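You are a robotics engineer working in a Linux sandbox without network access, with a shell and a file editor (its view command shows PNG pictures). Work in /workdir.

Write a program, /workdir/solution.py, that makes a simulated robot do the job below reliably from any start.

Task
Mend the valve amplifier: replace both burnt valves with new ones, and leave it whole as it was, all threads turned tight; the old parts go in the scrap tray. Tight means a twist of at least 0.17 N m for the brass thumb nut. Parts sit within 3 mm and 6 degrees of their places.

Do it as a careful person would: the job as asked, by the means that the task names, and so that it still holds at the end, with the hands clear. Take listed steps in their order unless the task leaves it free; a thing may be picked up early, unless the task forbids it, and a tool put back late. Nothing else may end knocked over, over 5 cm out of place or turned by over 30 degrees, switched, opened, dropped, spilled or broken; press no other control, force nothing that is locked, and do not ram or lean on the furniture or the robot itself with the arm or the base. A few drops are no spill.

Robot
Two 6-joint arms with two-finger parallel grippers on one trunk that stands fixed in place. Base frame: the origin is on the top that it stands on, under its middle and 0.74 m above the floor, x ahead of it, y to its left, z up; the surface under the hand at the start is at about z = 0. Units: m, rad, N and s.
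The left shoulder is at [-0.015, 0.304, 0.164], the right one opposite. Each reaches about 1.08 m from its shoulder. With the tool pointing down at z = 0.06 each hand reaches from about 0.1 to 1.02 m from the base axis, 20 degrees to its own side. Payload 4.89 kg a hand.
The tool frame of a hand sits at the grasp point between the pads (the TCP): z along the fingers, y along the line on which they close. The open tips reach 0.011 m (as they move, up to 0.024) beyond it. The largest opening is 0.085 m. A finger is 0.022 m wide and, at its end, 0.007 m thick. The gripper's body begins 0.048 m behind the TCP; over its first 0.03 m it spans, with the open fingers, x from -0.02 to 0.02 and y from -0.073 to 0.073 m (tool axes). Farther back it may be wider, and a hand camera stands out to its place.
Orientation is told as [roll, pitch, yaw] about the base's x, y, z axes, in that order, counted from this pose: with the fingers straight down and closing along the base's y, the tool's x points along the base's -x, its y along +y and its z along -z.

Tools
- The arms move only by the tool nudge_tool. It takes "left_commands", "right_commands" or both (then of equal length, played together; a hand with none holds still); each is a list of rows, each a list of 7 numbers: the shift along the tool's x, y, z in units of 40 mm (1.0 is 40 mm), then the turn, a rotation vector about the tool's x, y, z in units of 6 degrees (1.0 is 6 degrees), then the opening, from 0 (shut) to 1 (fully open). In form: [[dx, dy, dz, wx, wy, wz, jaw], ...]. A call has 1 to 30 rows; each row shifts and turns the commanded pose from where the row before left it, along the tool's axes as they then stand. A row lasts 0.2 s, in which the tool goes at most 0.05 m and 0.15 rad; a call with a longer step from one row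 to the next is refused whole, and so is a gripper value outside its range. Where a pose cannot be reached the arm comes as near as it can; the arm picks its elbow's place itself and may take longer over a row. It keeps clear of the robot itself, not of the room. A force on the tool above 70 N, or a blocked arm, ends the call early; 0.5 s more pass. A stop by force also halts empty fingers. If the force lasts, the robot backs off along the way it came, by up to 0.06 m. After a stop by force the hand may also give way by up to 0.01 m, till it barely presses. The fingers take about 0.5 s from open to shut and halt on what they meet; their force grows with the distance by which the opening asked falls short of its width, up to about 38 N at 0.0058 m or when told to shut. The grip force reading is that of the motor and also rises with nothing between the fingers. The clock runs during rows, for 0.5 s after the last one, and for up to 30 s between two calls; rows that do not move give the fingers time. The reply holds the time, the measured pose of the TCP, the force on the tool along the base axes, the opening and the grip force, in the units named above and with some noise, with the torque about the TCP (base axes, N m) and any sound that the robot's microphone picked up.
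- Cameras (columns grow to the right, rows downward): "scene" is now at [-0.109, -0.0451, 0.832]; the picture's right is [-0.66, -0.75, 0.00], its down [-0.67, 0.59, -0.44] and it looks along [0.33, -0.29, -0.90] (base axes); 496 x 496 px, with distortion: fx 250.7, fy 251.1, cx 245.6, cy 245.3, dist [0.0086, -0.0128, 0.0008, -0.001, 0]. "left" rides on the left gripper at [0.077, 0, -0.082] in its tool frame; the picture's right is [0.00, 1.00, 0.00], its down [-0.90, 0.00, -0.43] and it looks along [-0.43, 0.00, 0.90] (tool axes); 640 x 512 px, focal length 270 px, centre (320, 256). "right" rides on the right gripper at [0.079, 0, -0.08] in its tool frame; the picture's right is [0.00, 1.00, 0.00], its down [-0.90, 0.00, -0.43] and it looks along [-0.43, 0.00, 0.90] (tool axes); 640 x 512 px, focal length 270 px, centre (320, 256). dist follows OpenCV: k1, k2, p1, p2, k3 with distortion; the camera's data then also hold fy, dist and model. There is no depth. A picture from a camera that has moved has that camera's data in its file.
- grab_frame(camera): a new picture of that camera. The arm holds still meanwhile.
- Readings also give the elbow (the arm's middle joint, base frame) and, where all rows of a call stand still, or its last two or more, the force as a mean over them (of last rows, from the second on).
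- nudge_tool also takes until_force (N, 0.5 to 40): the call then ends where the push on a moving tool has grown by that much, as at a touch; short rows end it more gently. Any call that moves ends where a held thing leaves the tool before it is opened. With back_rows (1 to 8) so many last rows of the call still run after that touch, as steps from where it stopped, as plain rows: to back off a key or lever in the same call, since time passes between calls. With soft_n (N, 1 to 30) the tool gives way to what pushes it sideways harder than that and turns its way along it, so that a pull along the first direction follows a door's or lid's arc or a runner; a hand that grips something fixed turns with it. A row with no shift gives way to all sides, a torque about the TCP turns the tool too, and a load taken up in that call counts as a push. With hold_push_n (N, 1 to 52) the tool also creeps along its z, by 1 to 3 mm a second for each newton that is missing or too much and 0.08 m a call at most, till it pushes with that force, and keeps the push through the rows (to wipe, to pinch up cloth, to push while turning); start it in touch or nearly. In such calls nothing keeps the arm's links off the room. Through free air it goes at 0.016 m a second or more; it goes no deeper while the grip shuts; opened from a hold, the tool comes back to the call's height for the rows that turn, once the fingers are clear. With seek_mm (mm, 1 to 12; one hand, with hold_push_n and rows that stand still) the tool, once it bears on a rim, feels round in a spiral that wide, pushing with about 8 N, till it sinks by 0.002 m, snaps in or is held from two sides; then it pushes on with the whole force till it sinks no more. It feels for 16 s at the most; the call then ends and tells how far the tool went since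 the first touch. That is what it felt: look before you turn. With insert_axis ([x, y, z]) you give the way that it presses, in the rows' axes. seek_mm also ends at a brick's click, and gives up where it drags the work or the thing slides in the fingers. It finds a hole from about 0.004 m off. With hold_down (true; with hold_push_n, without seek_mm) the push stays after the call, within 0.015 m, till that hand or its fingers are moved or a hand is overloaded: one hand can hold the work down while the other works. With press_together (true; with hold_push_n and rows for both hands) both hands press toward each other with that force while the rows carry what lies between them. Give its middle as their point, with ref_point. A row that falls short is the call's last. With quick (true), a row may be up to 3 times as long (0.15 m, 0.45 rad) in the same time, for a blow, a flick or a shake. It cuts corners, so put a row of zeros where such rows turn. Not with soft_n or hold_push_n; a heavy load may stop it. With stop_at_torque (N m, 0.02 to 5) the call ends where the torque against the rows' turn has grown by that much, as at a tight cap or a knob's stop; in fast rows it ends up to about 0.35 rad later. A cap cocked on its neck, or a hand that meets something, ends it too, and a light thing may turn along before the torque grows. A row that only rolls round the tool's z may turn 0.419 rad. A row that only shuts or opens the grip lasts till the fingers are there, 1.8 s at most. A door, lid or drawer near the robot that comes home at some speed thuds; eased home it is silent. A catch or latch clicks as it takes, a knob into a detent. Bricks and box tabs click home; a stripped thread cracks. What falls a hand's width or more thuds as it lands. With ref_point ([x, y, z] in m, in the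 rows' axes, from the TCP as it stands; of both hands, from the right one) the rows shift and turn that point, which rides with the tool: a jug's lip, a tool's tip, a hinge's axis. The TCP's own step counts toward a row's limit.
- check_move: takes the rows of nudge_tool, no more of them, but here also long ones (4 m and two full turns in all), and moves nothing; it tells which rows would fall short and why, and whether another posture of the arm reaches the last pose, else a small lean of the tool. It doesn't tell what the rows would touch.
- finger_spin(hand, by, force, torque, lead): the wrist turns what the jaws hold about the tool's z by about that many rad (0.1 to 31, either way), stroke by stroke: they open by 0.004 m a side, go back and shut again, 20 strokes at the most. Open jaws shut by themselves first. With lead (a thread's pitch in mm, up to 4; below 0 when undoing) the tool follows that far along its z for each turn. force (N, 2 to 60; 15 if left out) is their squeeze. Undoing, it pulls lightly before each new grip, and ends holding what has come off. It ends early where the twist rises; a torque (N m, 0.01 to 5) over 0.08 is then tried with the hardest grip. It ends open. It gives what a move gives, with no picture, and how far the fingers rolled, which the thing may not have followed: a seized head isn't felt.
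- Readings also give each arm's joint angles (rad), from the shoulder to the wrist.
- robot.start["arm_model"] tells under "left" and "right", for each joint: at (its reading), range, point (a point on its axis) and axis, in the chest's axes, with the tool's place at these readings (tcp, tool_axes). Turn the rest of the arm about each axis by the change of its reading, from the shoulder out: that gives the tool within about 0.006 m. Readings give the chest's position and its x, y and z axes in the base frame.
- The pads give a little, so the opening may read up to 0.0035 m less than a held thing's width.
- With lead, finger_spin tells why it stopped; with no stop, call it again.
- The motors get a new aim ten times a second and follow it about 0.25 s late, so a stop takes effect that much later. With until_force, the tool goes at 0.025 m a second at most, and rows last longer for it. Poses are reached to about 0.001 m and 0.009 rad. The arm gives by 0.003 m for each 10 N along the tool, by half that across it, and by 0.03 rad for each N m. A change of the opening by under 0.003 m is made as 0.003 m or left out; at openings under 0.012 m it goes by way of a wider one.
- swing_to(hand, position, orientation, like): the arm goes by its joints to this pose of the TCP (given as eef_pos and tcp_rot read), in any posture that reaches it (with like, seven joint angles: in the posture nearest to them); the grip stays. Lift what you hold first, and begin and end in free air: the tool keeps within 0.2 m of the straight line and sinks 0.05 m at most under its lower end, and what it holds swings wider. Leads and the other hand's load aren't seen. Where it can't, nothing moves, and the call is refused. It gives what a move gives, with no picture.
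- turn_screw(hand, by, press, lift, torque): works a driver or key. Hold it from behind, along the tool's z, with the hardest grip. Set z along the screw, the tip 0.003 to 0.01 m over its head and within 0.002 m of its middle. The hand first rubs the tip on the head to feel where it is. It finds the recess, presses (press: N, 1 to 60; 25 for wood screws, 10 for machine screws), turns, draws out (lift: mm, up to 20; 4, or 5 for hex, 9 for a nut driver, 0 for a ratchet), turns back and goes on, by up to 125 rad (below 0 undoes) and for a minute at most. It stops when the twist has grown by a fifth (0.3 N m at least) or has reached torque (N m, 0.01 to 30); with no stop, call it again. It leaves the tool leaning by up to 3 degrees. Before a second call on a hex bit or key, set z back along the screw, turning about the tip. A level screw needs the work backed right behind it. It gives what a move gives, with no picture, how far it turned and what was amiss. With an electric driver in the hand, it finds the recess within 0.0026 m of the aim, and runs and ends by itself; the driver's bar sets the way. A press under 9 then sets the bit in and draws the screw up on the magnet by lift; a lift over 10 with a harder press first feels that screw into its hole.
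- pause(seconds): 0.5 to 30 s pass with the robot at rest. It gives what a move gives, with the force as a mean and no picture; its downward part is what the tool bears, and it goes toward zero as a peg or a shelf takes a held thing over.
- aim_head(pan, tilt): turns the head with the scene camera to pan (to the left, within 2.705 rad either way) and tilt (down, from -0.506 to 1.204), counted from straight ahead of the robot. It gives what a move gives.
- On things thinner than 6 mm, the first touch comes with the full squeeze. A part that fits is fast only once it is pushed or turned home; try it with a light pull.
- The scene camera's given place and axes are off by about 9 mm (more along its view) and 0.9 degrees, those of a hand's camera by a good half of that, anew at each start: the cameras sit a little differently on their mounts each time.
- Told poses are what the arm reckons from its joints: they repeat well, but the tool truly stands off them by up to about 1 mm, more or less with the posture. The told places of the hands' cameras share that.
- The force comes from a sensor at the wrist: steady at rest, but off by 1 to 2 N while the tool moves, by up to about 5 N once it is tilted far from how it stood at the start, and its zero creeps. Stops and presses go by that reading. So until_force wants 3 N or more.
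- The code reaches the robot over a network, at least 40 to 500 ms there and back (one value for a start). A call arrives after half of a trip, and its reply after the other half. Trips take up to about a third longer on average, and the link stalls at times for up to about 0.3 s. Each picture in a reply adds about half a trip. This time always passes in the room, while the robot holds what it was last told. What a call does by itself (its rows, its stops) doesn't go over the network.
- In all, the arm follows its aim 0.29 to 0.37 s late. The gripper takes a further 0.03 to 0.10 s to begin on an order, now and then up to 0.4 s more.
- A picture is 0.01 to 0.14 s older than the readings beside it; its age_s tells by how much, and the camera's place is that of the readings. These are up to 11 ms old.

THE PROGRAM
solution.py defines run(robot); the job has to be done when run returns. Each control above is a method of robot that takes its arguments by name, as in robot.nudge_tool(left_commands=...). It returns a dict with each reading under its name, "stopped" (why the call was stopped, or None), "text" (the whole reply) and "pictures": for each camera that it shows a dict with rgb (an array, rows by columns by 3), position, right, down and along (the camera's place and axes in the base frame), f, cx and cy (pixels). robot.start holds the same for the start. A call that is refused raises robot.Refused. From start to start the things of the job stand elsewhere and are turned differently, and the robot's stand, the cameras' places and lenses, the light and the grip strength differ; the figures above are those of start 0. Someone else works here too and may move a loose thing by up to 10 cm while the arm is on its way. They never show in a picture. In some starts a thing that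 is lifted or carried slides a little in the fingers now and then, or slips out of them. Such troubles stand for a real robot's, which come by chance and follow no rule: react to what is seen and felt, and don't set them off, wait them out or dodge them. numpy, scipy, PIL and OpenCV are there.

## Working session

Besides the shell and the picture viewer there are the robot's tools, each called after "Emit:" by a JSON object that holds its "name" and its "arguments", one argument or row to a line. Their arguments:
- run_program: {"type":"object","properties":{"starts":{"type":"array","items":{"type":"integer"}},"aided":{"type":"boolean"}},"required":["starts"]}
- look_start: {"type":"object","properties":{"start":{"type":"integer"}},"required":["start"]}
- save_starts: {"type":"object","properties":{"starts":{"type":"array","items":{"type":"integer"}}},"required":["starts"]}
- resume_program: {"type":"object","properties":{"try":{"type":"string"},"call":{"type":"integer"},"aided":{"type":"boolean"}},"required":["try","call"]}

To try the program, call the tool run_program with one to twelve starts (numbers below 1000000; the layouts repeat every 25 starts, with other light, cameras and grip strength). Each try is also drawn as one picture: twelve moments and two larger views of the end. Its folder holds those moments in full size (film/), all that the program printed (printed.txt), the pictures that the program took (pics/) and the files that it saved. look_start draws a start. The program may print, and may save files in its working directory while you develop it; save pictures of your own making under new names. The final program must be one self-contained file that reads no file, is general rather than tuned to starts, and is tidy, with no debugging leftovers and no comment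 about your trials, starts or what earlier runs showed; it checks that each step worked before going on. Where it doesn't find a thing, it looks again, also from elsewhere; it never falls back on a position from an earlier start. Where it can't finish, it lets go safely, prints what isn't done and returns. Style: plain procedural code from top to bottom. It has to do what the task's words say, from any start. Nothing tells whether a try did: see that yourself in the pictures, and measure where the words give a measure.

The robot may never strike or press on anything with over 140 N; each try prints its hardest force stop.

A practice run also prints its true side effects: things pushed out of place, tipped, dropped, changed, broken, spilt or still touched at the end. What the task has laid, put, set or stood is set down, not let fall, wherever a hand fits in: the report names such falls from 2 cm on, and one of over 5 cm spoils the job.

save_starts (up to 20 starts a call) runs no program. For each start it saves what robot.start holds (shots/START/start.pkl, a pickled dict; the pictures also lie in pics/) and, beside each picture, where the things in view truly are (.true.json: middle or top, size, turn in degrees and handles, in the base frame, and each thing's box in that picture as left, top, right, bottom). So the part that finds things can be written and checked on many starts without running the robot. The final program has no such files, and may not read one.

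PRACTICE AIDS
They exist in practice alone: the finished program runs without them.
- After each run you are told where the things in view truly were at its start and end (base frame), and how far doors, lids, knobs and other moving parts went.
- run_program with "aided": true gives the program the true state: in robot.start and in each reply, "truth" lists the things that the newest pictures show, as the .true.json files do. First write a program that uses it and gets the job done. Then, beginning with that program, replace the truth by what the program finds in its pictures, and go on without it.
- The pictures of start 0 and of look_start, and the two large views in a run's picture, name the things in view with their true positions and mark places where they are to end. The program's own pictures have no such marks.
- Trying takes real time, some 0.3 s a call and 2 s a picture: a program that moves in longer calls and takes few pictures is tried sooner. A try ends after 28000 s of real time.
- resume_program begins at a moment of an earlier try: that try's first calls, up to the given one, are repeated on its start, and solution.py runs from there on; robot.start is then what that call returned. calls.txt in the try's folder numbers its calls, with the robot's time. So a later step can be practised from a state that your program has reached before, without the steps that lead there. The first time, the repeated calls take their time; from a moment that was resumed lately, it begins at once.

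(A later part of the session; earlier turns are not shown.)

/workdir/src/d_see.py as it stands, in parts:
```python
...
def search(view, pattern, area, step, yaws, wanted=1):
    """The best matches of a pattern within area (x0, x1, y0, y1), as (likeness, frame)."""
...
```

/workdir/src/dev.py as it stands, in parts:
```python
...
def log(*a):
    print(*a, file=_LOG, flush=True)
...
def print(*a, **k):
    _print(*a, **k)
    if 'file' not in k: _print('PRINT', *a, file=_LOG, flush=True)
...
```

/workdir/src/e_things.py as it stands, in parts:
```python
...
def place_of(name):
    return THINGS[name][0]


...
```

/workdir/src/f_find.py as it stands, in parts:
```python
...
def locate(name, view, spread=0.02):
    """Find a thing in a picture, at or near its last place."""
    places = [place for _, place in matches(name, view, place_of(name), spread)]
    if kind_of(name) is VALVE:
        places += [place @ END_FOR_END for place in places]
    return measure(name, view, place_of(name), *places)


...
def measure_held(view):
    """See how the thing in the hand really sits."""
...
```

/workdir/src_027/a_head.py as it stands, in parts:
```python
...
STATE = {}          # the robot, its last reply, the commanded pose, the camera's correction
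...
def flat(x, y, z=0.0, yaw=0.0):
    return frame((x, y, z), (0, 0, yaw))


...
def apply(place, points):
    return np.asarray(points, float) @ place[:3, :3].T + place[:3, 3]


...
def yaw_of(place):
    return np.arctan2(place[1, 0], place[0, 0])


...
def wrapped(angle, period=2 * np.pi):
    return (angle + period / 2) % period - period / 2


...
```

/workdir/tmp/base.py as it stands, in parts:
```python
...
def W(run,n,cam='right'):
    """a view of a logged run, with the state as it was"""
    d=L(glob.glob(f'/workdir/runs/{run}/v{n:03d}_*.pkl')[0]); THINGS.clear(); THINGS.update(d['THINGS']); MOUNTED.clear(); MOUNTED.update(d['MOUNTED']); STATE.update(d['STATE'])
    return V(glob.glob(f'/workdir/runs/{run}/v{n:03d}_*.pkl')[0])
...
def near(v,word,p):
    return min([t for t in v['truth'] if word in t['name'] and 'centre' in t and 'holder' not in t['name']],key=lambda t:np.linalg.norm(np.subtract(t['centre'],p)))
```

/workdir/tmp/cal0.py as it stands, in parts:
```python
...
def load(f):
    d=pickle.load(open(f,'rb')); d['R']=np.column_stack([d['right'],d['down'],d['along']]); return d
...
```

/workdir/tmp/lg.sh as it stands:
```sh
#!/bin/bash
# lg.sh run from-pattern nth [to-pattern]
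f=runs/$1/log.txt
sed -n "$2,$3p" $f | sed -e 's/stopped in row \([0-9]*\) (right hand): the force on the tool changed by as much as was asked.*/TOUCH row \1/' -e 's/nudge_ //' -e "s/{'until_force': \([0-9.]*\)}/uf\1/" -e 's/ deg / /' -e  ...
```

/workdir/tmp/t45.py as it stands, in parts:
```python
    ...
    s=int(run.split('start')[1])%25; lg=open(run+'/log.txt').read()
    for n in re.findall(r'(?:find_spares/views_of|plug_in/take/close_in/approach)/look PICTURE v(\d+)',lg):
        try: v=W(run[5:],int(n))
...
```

```bash
cd /workdir && tmp/lg.sh 029_start28 293 400 200 | grep -v "matches" | sed -e 's/plug_in\///' -e 's/approach\///' -e 's/locate\/measure/lm/'
```

```text
== plug_in ('spare 1', 'valve 2') cpu 38
224 fold_left_arm/place_left_arm/travel 17 t=801.3 r p=[0.2997, -0.3007, 0.3573] rpy=[0.0, 0.005, -0.004] F=[0.2, 1.2, 0.9] gap=0.0448 
225 fold_left_arm/place_left_arm/swing_left 23 t=806.8 l p=[0.2078, 0.157, 0.7007] rpy=[-0.002, -0.002, -0.598] F=[0.0, 0.1, -0.8] gap=0.0848 
227 fetch/take/close_in/hover_at/travel 24 t=814.4 r p=[0.2306, -0.3228, 0.0862] rpy=[0.258, -0.539, 2.574] F=[-0.1, -0.2, 2.7] gap=0.0548 
229 fetch/take/close_in/look PICTURE v034
 fit fetch/take/close_in/lm share 0.60 n 84 [-0. 0.4 1.3] [1.1 0. 0. ] at [ 0.196 -0.3339 0.0174] -50.9
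 fit fetch/take/close_in/lm share 0.43 n 84 [ 0. -18.2 -4.2] [-13.3 0. 0. ] at [ 0.1524 -0.273 0.0176] 116.3
 fit fetch/take/close_in/lm share 0.46 n 84 [-0. -4.7 -9.6] [-1.9 0. 0. ] at [ 0.1826 -0.3412 0.0179] -63.0
230 fetch/take/close_in/reach_in/slide 1 t=817.7 r p=[0.2269, -0.3214, 0.0829] rpy=[0.258, -0.538, 2.557] F=[0.3, -0.2, 2.6] gap=0.0548 
231 fetch/take/close_in/reach_in/slide 12 uf6 t=820.9 r p=[0.1944, -0.3185, 0.034] rpy=[0.258, -0.539, 2.557] F=[-0.3, -0.3, 2.9] gap=0.0548 
232 fetch/take/set_jaws 1 t=822.9 r p=[0.1944, -0.3186, 0.0342] rpy=[0.258, -0.539, 2.557] F=[-0.5, -0.3, 3.5] gap=0.0348 
233 fetch/take/rise/slide 7 t=825.1 r p=[0.1945, -0.3184, 0.0545] rpy=[0.258, -0.538, 2.557] F=[-0.2, -0.4, 1.8] gap=0.0348 
234 fetch/take/rise/slide 4 t=826.8 r p=[0.1936, -0.318, 0.094] rpy=[0.258, -0.538, 2.557] F=[-0.4, 0.0, 1.9] gap=0.0348 
236 fetch/set_aside/carry/travel 30 t=835.1 r p=[0.2354, -0.2494, 0.2589] rpy=[-0.057, -0.759, -0.257] F=[-0.1, 0.9, -1.4] gap=0.0348 
237 fetch/set_aside/carry/travel 21 t=840.2 r p=[0.0301, -0.2043, 0.0746] rpy=[-0.005, -0.55, -0.256] F=[0.2, 1.2, -0.7] gap=0.0348 
239 fetch/set_aside/look PICTURE v035
 fit fetch/set_aside/measure_held share 0.51 n 41 [-0.5 0.2 0.9] [0.2 1. 0.1] at [ 0.0216 -0.2016 0.058 ] 166.9
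240 fetch/set_aside/lower/rise/slide 7 uf6 t=844.1 r p=[0.0303, -0.2041, 0.0402] rpy=[0.004, -0.55, -0.263] F=[-0.3, 0.8, -0.2] gap=0.0348 
241 fetch/set_aside/lower/rise/slide 18 uf4 t=846.5 r p=[0.0302, -0.204, 0.0353] rpy=[0.004, -0.55, -0.263] F=[-0.2, 1.4, 0.6] gap=0.0348 TOUCH row 8
242 fetch/set_aside/release/set_jaws 1 t=847.8 r p=[0.0302, -0.204, 0.0353] rpy=[0.004, -0.55, -0.263] F=[-0.2, 1.1, -0.3] gap=0.0452 
243 fetch/set_aside/release/slide 6 t=849.8 r p=[-0.0028, -0.1962, 0.0902] rpy=[0.005, -0.551, -0.263] F=[0.3, 1.1, -0.6] gap=0.0452 
245 fetch/take/close_in/hover_at/travel 8 t=852.6 r p=[0.0932, -0.2018, 0.0949] rpy=[-0.223, 0.148, -0.298] F=[-0.5, 0.5, 0.9] gap=0.0392 
247 fetch/take/close_in/look PICTURE v036
 fit fetch/take/close_in/lm share 0.71 n 86 [ 0. 0.6 -1.1] [-2.5 0. 0. ] at [ 0.0267 -0.1964 0.0175] 143.7
 fit fetch/take/close_in/lm share 0.43 n 84 [ -0. -10.2 7. ] [-10.9 0. 0. ] at [ 0.1018 -0.2397 0.0171] -36.3
 fit fetch/take/close_in/lm share 0.35 n 86 [0. 4.4 2.6] [11.1 -0. -0. ] at [ 0.0241 -0.1982 0.0173] 165.0
249 fetch/take/close_in/hover_at/travel 3 t=856.4 r p=[0.0851, -0.2144, 0.0957] rpy=[-0.222, -0.002, -0.593] F=[0.0, 0.4, 0.9] gap=0.0392 
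251 fetch/take/close_in/look PICTURE v037
 fit fetch/take/close_in/lm share 0.73 n 84 [ 0. 2.1 -0.9] [-0.6 -0. 0. ] at [ 0.0251 -0.1955 0.0175] 145.3
 fit fetch/take/close_in/lm share 0.71 n 84 [ 0. -0.1 -0.9] [0.4 0. 0. ] at [ 0.0259 -0.196 0.0175] 143.7
 fit fetch/take/close_in/lm share 0.44 n 84 [ 0. -10.8 6.4] [-10.9 0. -0. ] at [ 0.1011 -0.2376 0.0172] -34.7
252 fetch/take/close_in/reach_in/slide 1 t=859.6 r p=[0.0823, -0.2139, 0.0905] rpy=[-0.222, -0.002, -0.592] F=[0.4, 0.7, 1.0] gap=0.0392 
253 fetch/take/close_in/reach_in/slide 13 uf6 t=863.2 r p=[0.0748, -0.2244, 0.0326] rpy=[-0.222, -0.002, -0.592] F=[0.2, 0.3, 1.3] gap=0.0392 
254 fetch/take/set_jaws 1 t=864.5 r p=[0.0748, -0.2244, 0.0325] rpy=[-0.222, -0.002, -0.592] F=[0.0, 0.5, 1.6] gap=0.0272 
255 fetch/take/rise/slide 7 t=866.7 r p=[0.0754, -0.2249, 0.0525] rpy=[-0.222, -0.002, -0.592] F=[0.5, 0.9, 0.4] gap=0.0272 
256 fetch/take/rise/slide 4 t=868.4 r p=[0.0752, -0.2248, 0.0928] rpy=[-0.222, -0.002, -0.592] F=[0.5, 0.7, -0.2] gap=0.0272 
258 bring_left_arm/place_left_arm/travel 13 t=872.1 r p=[0.3003, -0.3014, 0.3597] rpy=[0.005, 0.0, 0.0] F=[-0.2, 0.7, 0.5] gap=0.0272 
259 bring_left_arm/place_left_arm/swing_left 26 t=878.1 l p=[0.2866, 0.0381, 0.3598] rpy=[1.573, -0.002, -2.573] F=[1.4, -1.5, -0.4] gap=0.05 
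260 hand_over/slide_left 1 t=879.2 l p=[0.2864, 0.0373, 0.3601] rpy=[1.569, 0.003, -2.569] F=[1.6, -0.9, -1.0] gap=0.05 
262 hand_over/carry/travel 23 t=884.8 r p=[0.3103, -0.0697, 0.3753] rpy=[-0.635, -0.035, -2.548] F=[-0.8, -0.8, 3.4] gap=0.0272 
264 hand_over/look PICTURE v038
 fit hand_over/measure_held share 0.60 n 80 [0.7 0.2 0. ] [-0.2 -3.3 0.2] at [ 0.3526 -0.0298 0.3602] 127.9
265 hand_over/settle/slide 1 uf6 t=887.6 r p=[0.3071, -0.0686, 0.3729] rpy=[-0.634, 0.009, -2.576] F=[-0.8, -0.7, 3.3] gap=0.0272 
266 hand_over/settle/slide 1 uf6 t=888.6 r p=[0.3083, -0.0675, 0.3732] rpy=[-0.63, 0.002, -2.585] F=[-1.0, -0.7, 3.0] gap=0.0272 
267 hand_over/settle/slide 1 uf6 t=889.7 r p=[0.3077, -0.0679, 0.3724] rpy=[-0.635, 0.009, -2.576] F=[-1.2, -0.6, 2.9] gap=0.0272 
268 hand_over/slide_left 5 t=891.5 l p=[0.3303, -0.0304, 0.3599] rpy=[1.569, 0.003, -2.569] F=[1.7, -0.7, -0.8] gap=0.05 
269 hand_over 2 t=893.5 l p=[0.3302, -0.0302, 0.3594] rpy=[1.569, 0.0, -2.571] F=[1.8, -0.9, -0.4] gap=0.032 
270 hand_over/release/set_jaws 1 t=894.8 r p=[0.3079, -0.0682, 0.3724] rpy=[-0.634, 0.007, -2.576] F=[-1.4, -0.3, 3.9] gap=0.0448 
271 hand_over/release/slide 6 t=896.8 r p=[0.3273, -0.1007, 0.4242] rpy=[-0.633, 0.011, -2.576] F=[-1.1, 0.1, 3.3] gap=0.0448 
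272 hand_over/slide 2 t=898.0 r p=[0.3431, -0.1254, 0.4647] rpy=[-0.632, 0.011, -2.578] F=[-1.4, 0.1, 3.2] gap=0.0448 
273 take_back/see_pins/slide_left 12 t=901.3 l p=[0.3302, -0.0302, 0.3597] rpy=[1.562, 1.33, -2.583] F=[1.6, -1.7, -0.9] gap=0.032 
275 take_back/see_pins/travel 13 t=905.0 r p=[0.3849, -0.0997, 0.3956] rpy=[-0.237, 0.002, -1.007] F=[-0.7, -0.2, 1.7] gap=0.0448 
277 take_back/see_pins/look PICTURE v039
 fit take_back/see_pins/measure_pins share 0.67 n 96 [ 0. -0.4 0.8] [ 0.1 -2.2 -2.1] at [ 0.3396 -0.0376 0.3774] -86.2
278 take_back/slide_left 25 t=912.5 l p=[0.33, -0.03, 0.3594] rpy=[2.124, -1.571, -3.121] F=[1.9, -1.8, -1.0] gap=0.032 
280 take_back/travel 30 t=919.7 r p=[0.3716, -0.225, 0.5019] rpy=[0.035, 0.011, 2.707] F=[0.1, 0.2, 1.1] gap=0.0448 
281 take_back/travel 10 t=922.5 r p=[0.3318, -0.0379, 0.4563] rpy=[0.008, 0.038, 2.911] F=[0.2, 0.2, 1.0] gap=0.0448 
283 take_back/look PICTURE v040
 fit take_back/measure share 0.56 n 71 [-0.2 -0.6 1.2] [0. 0. 0.] at [ 0.3367 -0.0388 0.3424] 151.8
284 take_back/reach_in/slide 1 t=925.3 r p=[0.3334, -0.0371, 0.4511] rpy=[0.007, 0.038, 2.911] F=[0.1, 0.2, 1.5] gap=0.0448 
285 take_back/reach_in/slide 8 uf6 t=927.7 r p=[0.3345, -0.0376, 0.4123] rpy=[0.007, 0.038, 2.911] F=[0.3, 0.6, 1.4] gap=0.0448 
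286 take_back/set_jaws 1 t=929.7 r p=[0.3343, -0.0381, 0.4126] rpy=[0.008, 0.038, 2.911] F=[-0.5, -0.4, 1.7] gap=0.0276 
287 take_back 2 t=930.9 l p=[0.3298, -0.0297, 0.3604] rpy=[2.278, -1.571, 3.0] F=[1.7, -1.3, -0.9] gap=0.05 
288 take_back/slide_left 4 t=932.6 l p=[0.2871, 0.0365, 0.3604] rpy=[3.135, -1.57, 2.152] F=[1.9, -1.5, -0.9] gap=0.05 
290 push_home/line_up/bring_over/carry/travel 10 t=935.7 r p=[0.2266, -0.1839, 0.2167] rpy=[-0.002, -0.002, 1.899] F=[0.3, 0.8, 1.4] gap=0.0272 
292 push_home/line_up/look PICTURE v041
 fit push_home/line_up/lm share 0.97 n 127 [ 0.2 -0.2 0. ] [0. 0. 0.1] at [ 0.1893 -0.1426 0. ] -86.2
 fit push_home/line_up/lm share 0.96 n 127 [-3. -0.3 0. ] [ 0. 0. -1.5] at [ 0.1893 -0.1426 0. ] -86.2
 fit push_home/line_up/measure_held share 0.76 n 80 [ 0.8 0.5 -2.7] [-0.5 1.9 0. ] at [ 0.2265 -0.1828 0.1442] 93.8
293 push_home/slide 2 t=939.0 r p=[0.1938, -0.1899, 0.2201] rpy=[-0.002, -0.029, 1.899] F=[0.5, 0.2, 1.4] gap=0.0272 
294 push_home/settle/slide 14 uf6 t=942.7 r p=[0.1935, -0.1893, 0.1532] rpy=[-0.002, -0.029, 1.899] F=[0.0, 0.4, 1.6] gap=0.0272 
295 push_home/rise/slide 28 uf26 t=948.0 r p=[0.1937, -0.1883, 0.1396] rpy=[0.005, -0.03, 1.915] F=[0.7, 0.5, 3.2] gap=0.0272 TOUCH row 23
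296 push_home/rise/slide 10 t=950.8 r p=[0.1934, -0.1889, 0.2145] rpy=[0.0, -0.037, 1.897] F=[0.2, 0.2, 1.0] gap=0.0272 
298 push_home/line_up/bring_over/carry/travel 2 t=952.3 r p=[0.2266, -0.1876, 0.2207] rpy=[0.0, -0.037, 1.895] F=[-0.5, 0.3, 1.2] gap=0.0272 
300 push_home/line_up/look PICTURE v042
 fit push_home/line_up/lm share 0.97 n 131 [-0.1 0.4 0. ] [0. 0. 0.] at [ 0.1897 -0.1425 0. ] -86.2
 fit push_home/line_up/lm share 0.96 n 131 [-11.6 1.4 0. ] [ 0. 0. -3.4] at [ 0.1896 -0.1425 0. ] -86.2
 fit push_home/line_up/measure_held share 0.79 n 77 [-0.8 -0.2 0.4] [ 0.2 0.6 -0.1] at [ 0.2253 -0.1851 0.1485] 93.6
301 push_home/slide 2 t=955.6 r p=[0.1939, -0.1901, 0.2203] rpy=[-0.005, -0.044, 1.897] F=[0.4, -0.1, 0.8] gap=0.0272 
302 push_home/settle/slide 14 uf6 t=959.2 r p=[0.1944, -0.1898, 0.1513] rpy=[-0.005, -0.044, 1.897] F=[0.1, 0.0, 1.6] gap=0.0272 
303 push_home/settle/slide 1 uf6 t=960.3 r p=[0.1932, -0.1891, 0.1525] rpy=[-0.005, -0.043, 1.904] F=[0.6, 0.2, 1.4] gap=0.0272 
304 push_home/rise/slide 28 uf26 t=965.4 r p=[0.1935, -0.1889, 0.139] rpy=[-0.003, -0.038, 1.918] F=[-0.5, 0.7, 2.3] gap=0.0272 TOUCH row 22
305 push_home/rise/slide 10 t=968.2 r p=[0.1931, -0.1894, 0.2143] rpy=[-0.009, -0.045, 1.901] F=[0.0, 0.5, 0.1] gap=0.0272 
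307 push_home/line_up/bring_over/carry/travel 2 t=969.6 r p=[0.2258, -0.1881, 0.2202] rpy=[-0.01, -0.045, 1.892] F=[-0.7, 0.6, 1.2] gap=0.0272 
309 push_home/line_up/look PICTURE v043
 fit push_home/line_up/lm share 0.97 n 131 [ 0.2 -0.2 0. ] [ 0. 0. -0.] at [ 0.1895 -0.1427 0. ] -86.2
 fit push_home/line_up/lm share 0.96 n 131 [-2. -2.8 0. ] [ 0. 0. -0.4] at [ 0.1895 -0.1427 0. ] -86.2
 fit push_home/line_up/measure_held share 0.80 n 79 [-0.6 0.3 0.1] [ 0.4 0.5 -0. ] at [ 0.2248 -0.1853 0.1482] 93.2
310 push_home/slide 2 t=972.9 r p=[0.1936, -0.1896, 0.2199] rpy=[-0.018, -0.05, 2.023] F=[0.2, 0.4, 1.1] gap=0.0272 
311 push_home/settle/slide 14 uf6 t=976.5 r p=[0.1926, -0.1893, 0.1527] rpy=[-0.018, -0.05, 2.023] F=[-0.3, 0.7, 1.4] gap=0.0272 
312 push_home/settle/slide 1 uf6 t=977.6 r p=[0.1935, -0.1897, 0.1526] rpy=[-0.011, -0.045, 2.021] F=[-0.2, 0.7, 1.4] gap=0.0272 
313 push_home/rise/slide 28 uf26 t=982.6 r p=[0.1938, -0.1892, 0.1402] rpy=[-0.004, -0.044, 2.009] F=[-0.1, -0.6, 2.4] gap=0.0272 TOUCH row 22
```

```bash
cd /workdir && tmp/lg.sh 029_start28 400 606 200 | grep -v "matches" | sed -e 's/plug_in\///' -e 's/approach\///' -e 's/locate\/measure/lm/' | grep "uf26\|held\|PRINT\|stopped\|70" | cut -c1-220; echo; tmp/lg.sh 029_start28 232 293 200 | grep "uf26\|held\|PRINT\|pins"
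```

```text
313 push_home/rise/slide 28 uf26 t=982.6 r p=[0.1938, -0.1892, 0.1402] rpy=[-0.004, -0.044, 2.009] F=[-0.1, -0.6, 2.4] gap=0.0272 TOUCH row 22
 fit push_home/line_up/measure_held share 0.79 n 77 [-0.3 -0.2 0. ] [-0.4 0.4 0. ] at [ 0.2258 -0.1849 0.1475] 94.2
321 push_home/rise/slide 28 uf26 t=998.9 r p=[0.1931, -0.1902, 0.1405] rpy=[-0.007, -0.066, 1.78] F=[-0.1, 0.6, 3.0] gap=0.0272 TOUCH row 21
 fit push_home/line_up/measure_held share 0.82 n 78 [ 0.6 -0.5 -3.9] [-0.5 -0.2 -0. ] at [ 0.226 -0.1839 0.1443] 93.8
330 push_home/rise/slide 28 uf26 t=1016.1 r p=[0.1937, -0.1891, 0.1438] rpy=[0.0, -0.056, 1.904] F=[-0.6, 0.1, 5.1] gap=0.0272 TOUCH row 22
 fit push_home/line_up/measure_held share 0.77 n 78 [-0.2 0.2 0.5] [0.2 0. 0. ] at [ 0.2243 -0.1849 0.1482] 93.9
339 push_home/rise/slide 28 uf26 t=1033.5 r p=[0.1944, -0.1912, 0.1436] rpy=[0.002, -0.068, 1.916] F=[0.4, 1.0, 3.2] gap=0.0272 TOUCH row 22
 fit push_home/line_up/measure_held share 0.78 n 79 [ 1.1 0.4 -0.4] [ 0.3 -0.9 0. ] at [ 0.2248 -0.1835 0.1471] 93.4
348 push_home/rise/slide 28 uf26 t=1050.8 r p=[0.1946, -0.1881, 0.1447] rpy=[-0.007, -0.034, 2.164] F=[0.1, 0.9, 2.1] gap=0.0272 TOUCH row 21
 fit push_home/line_up/measure_held share 0.80 n 80 [-0. -0. -0.2] [ 0. -0. -0.] at [ 0.225 -0.1843 0.1474] 94.0
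360 push_home/rise/slide 28 uf26 t=1071.6 r p=[0.193, -0.1888, 0.1448] rpy=[-0.007, -0.046, 1.639] F=[-0.3, 1.0, 2.9] gap=0.0272 TOUCH row 22
PRINT plug_in: the valve does not snap into its socket
 fit push_home/line_up/measure_held share 0.79 n 78 [-0.9 0. -0.1] [-0.1 0.8 0. ] at [ 0.226 -0.1849 0.1479] 94.0
370 push_home/settle/slide 1 uf6 t=1086.9 r p=[0.1926, -0.1909, 0.1554] rpy=[-0.011, -0.057, 1.892] F=[0.3, 0.5, 1.5] gap=0.0272 
373 push_home/rise/slide 28 uf26 t=1094.1 r p=[0.1939, -0.1904, 0.1438] rpy=[-0.009, -0.055, 1.916] F=[0.7, 1.0, 1.6] gap=0.0272 TOUCH row 22
 fit push_home/line_up/measure_held share 0.74 n 78 [ 0.7 -0.2 -0.1] [ 0.1 -0.5 -0.1] at [ 0.2251 -0.1838 0.1481] 93.5
381 push_home/rise/slide 28 uf26 t=1110.6 r p=[0.1941, -0.1889, 0.1436] rpy=[0.002, -0.045, 1.902] F=[-1.8, 1.3, 5.8] gap=0.0272 TOUCH row 22
 fit push_home/line_up/measure_held share 0.78 n 78 [-0. 0.5 0.6] [0.1 0.1 0.1] at [ 0.2252 -0.1843 0.1491] 93.6
390 push_home/rise/slide 28 uf26 t=1128.1 r p=[0.1942, -0.1885, 0.14] rpy=[-0.004, -0.047, 2.012] F=[0.0, 1.4, 0.5] gap=0.0272 TOUCH row 23
 fit push_home/line_up/measure_held share 0.81 n 78 [-1.1 0.3 0.4] [ 0.3 1. -0. ] at [ 0.2243 -0.1849 0.1495] 94.1
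398 push_home/rise/slide 28 uf26 t=1144.2 r p=[0.1935, -0.1901, 0.1439] rpy=[-0.012, -0.063, 1.784] F=[-0.3, 0.8, 2.5] gap=0.0272 TOUCH row 21
 fit push_home/line_up/measure_held share 0.78 n 78 [ 0. -0.3 -0. ] [ 0.1 0.1 -0.1] at [ 0.225 -0.184 0.148] 93.2
406 push_home/rise/slide 28 uf26 t=1160.7 r p=[0.1937, -0.1892, 0.1433] rpy=[-0.012, -0.063, 1.915] F=[0.0, 1.7, 0.6] gap=0.0272 TOUCH row 22
 fit push_home/line_up/measure_held share 0.77 n 78 [-0.2 -0.1 -0. ] [-0.1 0.4 -0. ] at [ 0.225 -0.1846 0.1479] 93.6
415 push_home/rise/slide 28 uf26 t=1177.9 r p=[0.194, -0.1917, 0.1428] rpy=[-0.019, -0.077, 1.913] F=[-0.2, 1.2, 2.0] gap=0.0272 TOUCH row 21
 fit push_home/line_up/measure_held share 0.78 n 78 [0.8 0.3 0.1] [ 0.1 -1. 0.1] at [ 0.2243 -0.1834 0.1477] 93.8
424 push_home/rise/slide 28 uf26 t=1195.7 r p=[0.1951, -0.1897, 0.1439] rpy=[-0.011, -0.052, 2.157] F=[-0.2, 1.6, 1.7] gap=0.0272 TOUCH row 21
 fit push_home/line_up/measure_held share 0.78 n 79 [-0.2 -0.1 0.3] [ 0. -0.1 -0. ] at [ 0.2259 -0.1842 0.1484] 94.1
432 push_home/rise/slide 28 uf26 t=1212.0 r p=[0.1926, -0.1897, 0.1439] rpy=[-0.016, -0.054, 1.646] F=[0.3, 1.6, 2.0] gap=0.0272 TOUCH row 20
PRINT plug_in: the valve does not snap into its socket
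 fit push_home/line_up/measure_held share 0.77 n 79 [ 0.3 0.3 -0.1] [ 0.2 0.1 -0. ] at [ 0.2248 -0.1842 0.1478] 93.5
445 push_home/rise/slide 28 uf26 t=1234.3 r p=[0.1942, -0.1907, 0.1429] rpy=[-0.016, -0.058, 1.911] F=[0.7, 0.9, 1.7] gap=0.0272 TOUCH row 21
 fit push_home/line_up/measure_held share 0.78 n 78 [-0.1 -0.2 -0. ] [-0.1 -0.3 -0. ] at [ 0.2249 -0.1846 0.1479] 93.8
454 push_home/rise/slide 28 uf26 t=1251.7 r p=[0.1942, -0.1908, 0.1428] rpy=[-0.01, -0.052, 1.911] F=[1.1, 1.9, 1.9] gap=0.0272 TOUCH row 22
 fit push_home/line_up/measure_held share 0.78 n 78 [ 0.9 0.1 -0.1] [-0.1 -0.6 0. ] at [ 0.2248 -0.1836 0.1478] 93.7
462 push_home/rise/slide 28 uf26 t=1269.5 r p=[0.1937, -0.1884, 0.1318] rpy=[-0.012, -0.042, 2.012] F=[-5.6, -1.6, 24.0] gap=0.0272 {'heard': 'snap'}

 fit plug_in/hand_over/measure_held share 0.60 n 77 [-1.1 0.4 -2.7] [0.2 1.2 0. ] at [ 0.355 -0.0284 0.3599] 120.8
194 plug_in/take_back/see_pins/slide_left 12 t=741.3 l p=[0.3303, -0.0302, 0.3608] rpy=[1.576, 1.328, -2.566] F=[2.1, -1.8, -1.4] gap=0.0316 
196 plug_in/take_back/see_pins/travel 15 t=745.3 r p=[0.3855, -0.0995, 0.3968] rpy=[-0.248, 0.0, -1.0] F=[0.5, 0.1, 1.1] gap=0.0444 
198 plug_in/take_back/see_pins/look PICTURE v031
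 fit plug_in/take_back/see_pins/measure_pins share 0.79 n 96 [-0.1 0.2 1. ] [-0.8 0.9 0.7] at [ 0.3403 -0.0367 0.3781] -68.4
 fit plug_in/push_home/line_up/measure_held share 0.85 n 78 [ 0.6 -0.9 -3. ] [-1.3 1. 0. ] at [ 0.2198 -0.0958 0.1442] 93.9
220 plug_in/push_home/rise/slide 28 uf26 t=793.1 r p=[0.1869, -0.0992, 0.1296] rpy=[0.011, -0.023, 1.913] F=[0.0, -0.5, 17.3] gap=0.0272 {'heard': 'snap'}
```

Emit:
{"name": "save_starts", "arguments": {
  "starts": [100,101,102,103,104,105,106,107,108,109,110,111,112,113,114,115,116,117,118,119]
}}

```text
shots/100: start.pkl, pics/000_scene.true.json, pics/000_right.true.json, pics/000_left.true.json
shots/101: start.pkl, pics/000_scene.true.json, pics/000_right.true.json, pics/000_left.true.json
shots/102: start.pkl, pics/000_scene.true.json, pics/000_right.true.json, pics/000_left.true.json
shots/103: start.pkl, pics/000_scene.true.json, pics/000_right.true.json, pics/000_left.true.json
shots/104: start.pkl, pics/000_scene.true.json, pics/000_right.true.json, pics/000_left.true.json
shots/105: start.pkl, pics/000_scene.true.json, pics/000_right.true.json, pics/000_left.true.json
shots/106: start.pkl, pics/000_scene.true.json, pics/000_right.true.json, pics/000_left.true.json
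shots/107: start.pkl, pics/000_scene.true.json, pics/000_right.true.json, pics/000_left.true.json
shots/108: start.pkl, pics/000_scene.true.json, pics/000_right.true.json, pics/000_left.true.json
shots/109: start.pkl, pics/000_scene.true.json, pics/000_right.true.json, pics/000_left.true.json
shots/110: start.pkl, pics/000_scene.true.json, pics/000_right.true.json, pics/000_left.true.json
shots/111: start.pkl, pics/000_scene.true.json, pics/000_right.true.json, pics/000_left.true.json
shots/112: start.pkl, pics/000_scene.true.json, pics/000_right.true.json, pics/000_left.true.json
shots/113: start.pkl, pics/000_scene.true.json, pics/000_right.true.json, pics/000_left.true.json
shots/114: start.pkl, pics/000_scene.true.json, pics/000_right.true.json, pics/000_left.true.json
shots/115: start.pkl, pics/000_scene.true.json, pics/000_right.true.json, pics/000_left.true.json
shots/116: start.pkl, pics/000_scene.true.json, pics/000_right.true.json, pics/000_left.true.json
shots/117: start.pkl, pics/000_scene.true.json, pics/000_right.true.json, pics/000_left.true.json
shots/118: start.pkl, pics/000_scene.true.json, pics/000_right.true.json, pics/000_left.true.json
shots/119: start.pkl, pics/000_scene.true.json, pics/000_right.true.json, pics/000_left.true.json
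```

```bash
cd /workdir && cat > tmp/t51.py <<'E'
exec(open('/workdir/tmp/base.py').read())
import re
for run in sorted(glob.glob('/workdir/runs/02[789]_*')):
    r=os.path.basename(run); log=open(run+'/log.txt').read().split('\n')
    for i,l in enumerate(log):
        m=re.search(r'push_home/line_up/approach/look PICTURE v(\d+)',l)
        if not m: continue
        v=W(r,int(m[1])); 
        nxt=[x for x in log[i:i+16] if 'measure_held' in x][:1]; am=[x for x in log[i:i+8] if 'locate/measure' in x][:1]; push=[x for x in log[i:i+24] if "'until_force': 26" in x][:1]
        if not (nxt and push): continue
        num=lambda s:[float(a) for a in re.findall(r'-?\d+\.\d*',s.split(' at ')[1])]
        locate('amplifier',v); measure_held(v); P=v['tool']@STATE['held']['grip']; A=place_of('amplifier')
        ta=[t for t in v['truth'] if t['name']=='valve amplifier'][0]
        tv=near(v,'valve',apply(P,(0,0,.041)))
        TA=flat(*ta['centre'][:2],0,np.radians(ta['yaw']))
        ea=apply(A,(0,.0275,0))[:2]-ta['centre'][:2]; ev=apply(P,(0,0,.041))-tv['centre']
        print(r,m[1],'amp err',(ea*1e3).round(1),round(np.degrees(wrapped(yaw_of(A)-yaw_of(TA))),1),'valve err',(ev*1e3).round(1),'roll',round(np.degrees(wrapped(yaw_of(P)-np.radians(tv.get('yaw',0)),np.pi/2)),1),'rel',((ev[:2]-ea)*1e3).round(1),'SNAP' if 'snap' in push[0] else '-', re.search(r'p=\[(.*?)\]',push[0])[1].split(',')[2])
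print(tv,ta)
E
python3 tmp/t51.py; python3 - <<'E'
import pickle
for s in range(100,120):
    st=pickle.load(open(f'/workdir/shots/{s}/start.pkl','rb')); print(s,st['right_joint angles'],st['right_eef_pos'],st['left_joint angles'],st['left_eef_pos'])
E
```

```text
027_start25 040 amp err [-1.4  0.2] -0.6 valve err [-0.5  0.5  0.4] roll 1.4 rel [0.9 0.3] SNAP  0.1282
027_start25 045 amp err [-1.   0.2] -0.5 valve err [-0.5 -0.2  0.1] roll 3.6 rel [ 0.5 -0.5] -  0.1415
027_start25 046 amp err [-1.3  0.3] -0.5 valve err [-0.9  0.2  0.5] roll 3.1 rel [ 0.4 -0.1] -  0.1418
027_start25 047 amp err [-1.1  0.2] -0.5 valve err [-1.  -0.1  0.3] roll 3.5 rel [ 0.1 -0.3] SNAP  0.1305
027_start26 033 amp err [-0.6 -0.9] -0.4 valve err [ 0.9 -1.5 -1. ] roll 0.7 rel [ 1.5 -0.6] SNAP  0.1253
027_start26 042 amp err [-0.4 -1.2] -0.3 valve err [ 0.2 -0.6 -0.2] roll 0.5 rel [0.6 0.6] SNAP  0.129
027_start34 038 amp err [-0.9 -0. ] 0.3 valve err [0.3 0.5 0.5] roll -0.5 rel [1.2 0.5] SNAP  0.1301
027_start34 043 amp err [-0.9  0.3] 0.4 valve err [-0.1  0.9 -1.6] roll 0.3 rel [0.7 0.6] SNAP  0.1281
027_start36 044 amp err [-0.1  0.9] 0.3 valve err [ 1.   0.6 -0.4] roll 0.5 rel [ 1.1 -0.4] SNAP  0.1289
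027_start38 037 amp err [-0.3  0.2] -0.1 valve err [ 0.1 -0.4  0.4] roll -0.0 rel [ 0.4 -0.6] SNAP  0.1286
027_start38 044 amp err [-0.1  0.3] 0.0 valve err [ 1.1 -0.9 -2.1] roll -0.0 rel [ 1.2 -1.2] SNAP  0.1286
027_start45 050 amp err [-0.9 -0.5] -0.3 valve err [-0.4 -0.5 -0. ] roll -0.3 rel [0.5 0. ] SNAP  0.1295
027_start45 055 amp err [-0.6 -0.4] -0.2 valve err [ 0.3  0.  -0.3] roll -0.1 rel [0.9 0.5] SNAP  0.1293
028_start25 044 amp err [-1.4 -0.2] 0.0 valve err [-0.5  0.2  1.3] roll 3.3 rel [1.  0.4] -  0.1415
028_start25 045 amp err [-1.5 -0.2] 0.0 valve err [-0.7  0.6  1.1] roll 3.4 rel [0.7 0.8] -  0.1413
028_start25 046 amp err [-1.4 -0.3] -0.0 valve err [-1.2  0.5  1.3] roll 3.8 rel [0.2 0.8] SNAP  0.1312
028_start25 051 amp err [-1.1 -0.6] 0.1 valve err [-0.3  0.3  1.3] roll 1.0 rel [0.8 0.9] SNAP  0.1286
028_start32 034 amp err [-0.2 -0.7] -0.2 valve err [ 0.4 -0.   0.5] roll -1.1 rel [0.6 0.6] SNAP  0.1279
028_start32 044 amp err [-0.2 -0.8] -0.2 valve err [ 0.2 -0.1 -0.5] roll 1.1 rel [0.3 0.6] SNAP  0.1278
028_start34 040 amp err [-1.3 -0.3] 0.2 valve err [-0.   0.1  0. ] roll 0.1 rel [1.3 0.4] SNAP  0.128
028_start34 045 amp err [-1.2 -0.2] 0.3 valve err [ 0.3  0.5 -1.1] roll 0.4 rel [1.5 0.7] SNAP  0.1276
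028_start36 048 amp err [-0.8  0.9] 0.1 valve err [0.2 0.4 0.7] roll -0.1 rel [ 1.  -0.5] SNAP  0.1288
028_start36 053 amp err [-0.5  0.6] 0.1 valve err [ 1.1 -0.4 -0.5] roll 0.4 rel [ 1.6 -1. ] SNAP  0.1289
028_start42 040 amp err [-1.4  0.4] 0.6 valve err [-0.5  0.5 -0.2] roll -0.4 rel [0.9 0.1] SNAP  0.1273
028_start42 045 amp err [-1.8  0.6] 0.6 valve err [-0.4  1.3 -0.7] roll -0.5 rel [1.4 0.6] SNAP  0.1289
029_start27 037 amp err [0.7 0.6] 0.3 valve err [ 1.  -0.1  0.3] roll 1.0 rel [ 0.3 -0.7] SNAP  0.1294
029_start27 042 amp err [0.4 0.7] 0.2 valve err [ 0.5 -0.3 -0.6] roll 1.4 rel [ 0.1 -1.1] SNAP  0.128
029_start28 033 amp err [-0.   0.4] -0.3 valve err [-0.2  0.9 -1.8] roll 1.9 rel [-0.1  0.5] SNAP  0.1296
029_start28 041 amp err [-0.3  0.2] -0.2 valve err [-0.1  0.4 -0.8] roll 2.8 rel [0.2 0.2] -  0.1396
029_start28 042 amp err [0.1 0.3] -0.2 valve err [-0.6  1.2 -0.5] roll 2.6 rel [-0.7  0.9] -  0.139
029_start28 043 amp err [-0.1  0.1] -0.2 valve err [-0.1  0.9 -0.8] roll 2.2 rel [-0.   0.8] -  0.1402
029_start28 044 amp err [0.  0.3] -0.2 valve err [-0.6  0.4 -0.5] roll 3.2 rel [-0.7  0.1] -  0.1405
029_start28 045 amp err [-0.2  0.4] -0.2 valve err [-0.3  1.1 -0.7] roll 4.8 rel [-0.1  0.7] -  0.1438
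029_start28 046 amp err [-0.   0.5] -0.2 valve err [-0.6  1.2 -0.8] roll 3.9 rel [-0.6  0.7] -  0.1436
029_start28 047 amp err [-0.1  0.4] -0.2 valve err [-0.2  1.  -0.9] roll 4.4 rel [-0.1  0.6] -  0.1447
029_start28 048 amp err [-0.1  0.3] -0.2 valve err [-0.7  0.8 -0.6] roll 4.0 rel [-0.6  0.5] -  0.1448
029_start28 049 amp err [-0.2  0.2] -0.2 valve err [-0.1  0.7 -1.1] roll 4.0 rel [0.1 0.5] -  0.1438
029_start28 050 amp err [0.1 0.4] -0.2 valve err [-0.6  1.  -0.9] roll 3.5 rel [-0.8  0.6] -  0.1436
029_start28 051 amp err [-0.2  0.5] -0.2 valve err [-1.   1.7 -0.9] roll 3.6 rel [-0.8  1.2] -  0.14
029_start28 052 amp err [-0.3  0.5] -0.2 valve err [-0.6  0.9 -0.5] roll 5.1 rel [-0.3  0.4] -  0.1439
029_start28 053 amp err [-0.1  0.5] -0.2 valve err [-0.2  1.1 -1. ] roll 5.2 rel [-0.   0.7] -  0.1433
029_start28 054 amp err [-0.1  0.4] -0.2 valve err [-0.2  0.8 -1.1] roll 4.6 rel [-0.1  0.4] -  0.1428
029_start28 055 amp err [-0.1  0.3] -0.2 valve err [-0.5  1.  -1.3] roll 4.8 rel [-0.4  0.7] -  0.1439
029_start28 056 amp err [-0.1  0.3] -0.2 valve err [-0.4  0.9 -0.6] roll 4.1 rel [-0.3  0.6] -  0.1439
029_start28 057 amp err [-0.2  0.3] -0.2 valve err [-0.9  1.2 -1.2] roll 4.5 rel [-0.7  0.9] -  0.1429
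029_start28 058 amp err [-0.1  0.2] -0.2 valve err [-0.4  1.2 -1.1] roll 4.8 rel [-0.2  1. ] -  0.1428
029_start28 059 amp err [-0.2  0.5] -0.2 valve err [-0.4  1.  -1.2] roll 3.7 rel [-0.2  0.6] SNAP  0.1318
029_start29 037 amp err [-1.5 -0.1] 0.1 valve err [-1.7  0.7 -1.7] roll 0.2 rel [-0.2  0.9] SNAP  0.1285
029_start29 042 amp err [-2.1 -0.2] 0.2 valve err [-1.5  1.6 -1.9] roll 0.2 rel [0.6 1.8] SNAP  0.1297
029_start38 043 amp err [ 0.2 -0.3] 0.4 valve err [-0.2  0.4  0.6] roll -0.5 rel [-0.4  0.7] SNAP  0.1296
029_start38 050 amp err [ 0.1 -0.6] 0.4 valve err [ 1.2 -0.4 -0.9] roll 0.4 rel [1.  0.3] SNAP  0.1293
{'name': 'valve', 'centre': [0.323, -0.281, 0.186], 'size': [0.032, 0.032, 0.082], 'yaw': 111.0, 'tilt': 0, 'foot_top_z': [0.145, 0.227]} {'name': 'valve amplifier', 'centre': [0.302, -0.241, 0.086], 'size': [0.24, 0.184, 0.171], 'yaw': -69.0, 'tilt': 0, 'foot_top_z': [0.0, 0.171]}
100 [-0.195, -0.799, 0.0, 1.883, 1.086, 1.571, -0.195] [0.2258, -0.316, 0.4018] [0.522, 0.396, 0.0, 1.073, 1.471, 1.571, 0.52] [0.5607, -0.0219, 0.3532]
101 [-1.545, 0.033, 0.0, 1.435, 1.468, 1.571, -1.545] [0.2075, -0.9201, 0.3873] [0.6, 0.255, 0.0, 1.155, 1.408, 1.571, 0.599] [0.4738, -0.0262, 0.3958]
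102 [-1.543, 0.021, 0.0, 1.436, 1.457, 1.571, -1.543] [0.2078, -0.9141, 0.3913] [0.565, 0.241, 0.0, 1.037, 1.276, 1.571, 0.565] [0.4748, -0.0021, 0.4487]
103 [-0.19, -0.527, 0.0, 1.742, 1.216, 1.571, -0.192] [0.3351, -0.3362, 0.4258] [0.552, 0.44, 0.0, 0.981, 1.421, 1.571, 0.552] [0.559, -0.0445, 0.3648]
104 [0.009, -0.065, 0.0, 1.41, 1.346, 1.571, 0.009] [0.5133, -0.2822, 0.4334] [0.77, 0.227, 0.0, 1.107, 1.333, 1.573, 0.766] [0.3808, -0.0772, 0.4279]
105 [-1.543, 0.033, 0.0, 1.384, 1.417, 1.571, -1.543] [0.2086, -0.9176, 0.4067] [0.656, 0.358, 0.0, 0.895, 1.253, 1.569, 0.656] [0.4701, -0.0652, 0.4426]
106 [0.009, -0.065, 0.0, 1.41, 1.346, 1.571, 0.009] [0.5133, -0.2821, 0.4335] [0.543, 0.424, 0.0, 1.028, 1.454, 1.571, 0.543] [0.5592, -0.038, 0.3552]
107 [-0.11, -0.778, 0.0, 1.979, 1.203, 1.573, -0.103] [0.2411, -0.3057, 0.3662] [0.564, 0.225, 0.0, 1.105, 1.33, 1.571, 0.562] [0.4748, -0.0003, 0.4301]
108 [0.009, -0.065, 0.0, 1.41, 1.346, 1.571, 0.009] [0.513, -0.2819, 0.4337] [0.496, 0.365, 0.0, 1.107, 1.475, 1.569, 0.497] [0.5611, -0.0042, 0.3577]
109 [0.25, -0.312, 0.0, 2.023, 1.71, 1.571, 0.25] [0.3738, -0.2019, 0.272] [0.613, 0.278, 0.0, 1.073, 1.349, 1.569, 0.613] [0.4729, -0.0341, 0.416]
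110 [-0.068, -0.745, 0.0, 1.96, 1.216, 1.571, -0.07] [0.2483, -0.2989, 0.3711] [0.761, 0.201, 0.0, 1.206, 1.408, 1.571, 0.761] [0.3819, -0.0711, 0.4023]
111 [-0.3, -0.778, 0.0, 1.709, 0.93, 1.573, -0.3] [0.2106, -0.3264, 0.459] [0.681, 0.344, 0.0, 1.122, 1.466, 1.571, 0.681] [0.4676, -0.0822, 0.3631]
112 [-0.635, -0.464, 0.0, 1.897, 1.433, 1.571, -0.635] [0.3795, -0.4888, 0.3562] [0.637, 0.305, 0.0, 1.047, 1.354, 1.569, 0.635] [0.4713, -0.0514, 0.4119]
113 [-0.04, -0.723, 0.0, 1.955, 1.232, 1.571, -0.04] [0.2541, -0.2938, 0.3709] [0.768, 0.244, 0.0, 1.014, 1.258, 1.571, 0.768] [0.3809, -0.0762, 0.455]
114 [-1.543, -0.25, 0.0, 1.578, 1.33, 1.571, -1.543] [0.2049, -0.792, 0.4276] [0.723, 0.147, 0.0, 1.321, 1.468, 1.571, 0.723] [0.3856, -0.0451, 0.3833]
115 [-0.155, -0.717, 0.0, 1.728, 1.012, 1.571, -0.155] [0.232, -0.3114, 0.4507] [0.766, 0.199, 0.0, 1.269, 1.468, 1.571, 0.764] [0.3811, -0.0745, 0.3788]
116 [-1.26, 0.105, 0.0, 1.358, 1.464, 1.571, -1.26] [0.3509, -0.888, 0.3868] [0.744, 0.173, 0.0, 1.286, 1.461, 1.571, 0.744] [0.3836, -0.0599, 0.3838]
117 [-0.318, -0.283, 0.0, 1.74, 1.457, 1.571, -0.319] [0.4546, -0.409, 0.3742] [0.634, 0.316, 0.0, 0.986, 1.302, 1.571, 0.634] [0.4726, -0.0491, 0.4301]
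118 [-0.325, -0.661, 0.0, 1.957, 1.295, 1.571, -0.323] [0.3078, -0.362, 0.3645] [0.609, 0.515, 0.0, 0.894, 1.408, 1.571, 0.611] [0.5543, -0.0881, 0.3554]
119 [-0.394, -0.466, 0.0, 1.873, 1.403, 1.573, -0.391] [0.3837, -0.4098, 0.3659] [0.565, 0.223, 0.0, 1.124, 1.346, 1.571, 0.567] [0.4747, -0.0018, 0.4239]
```

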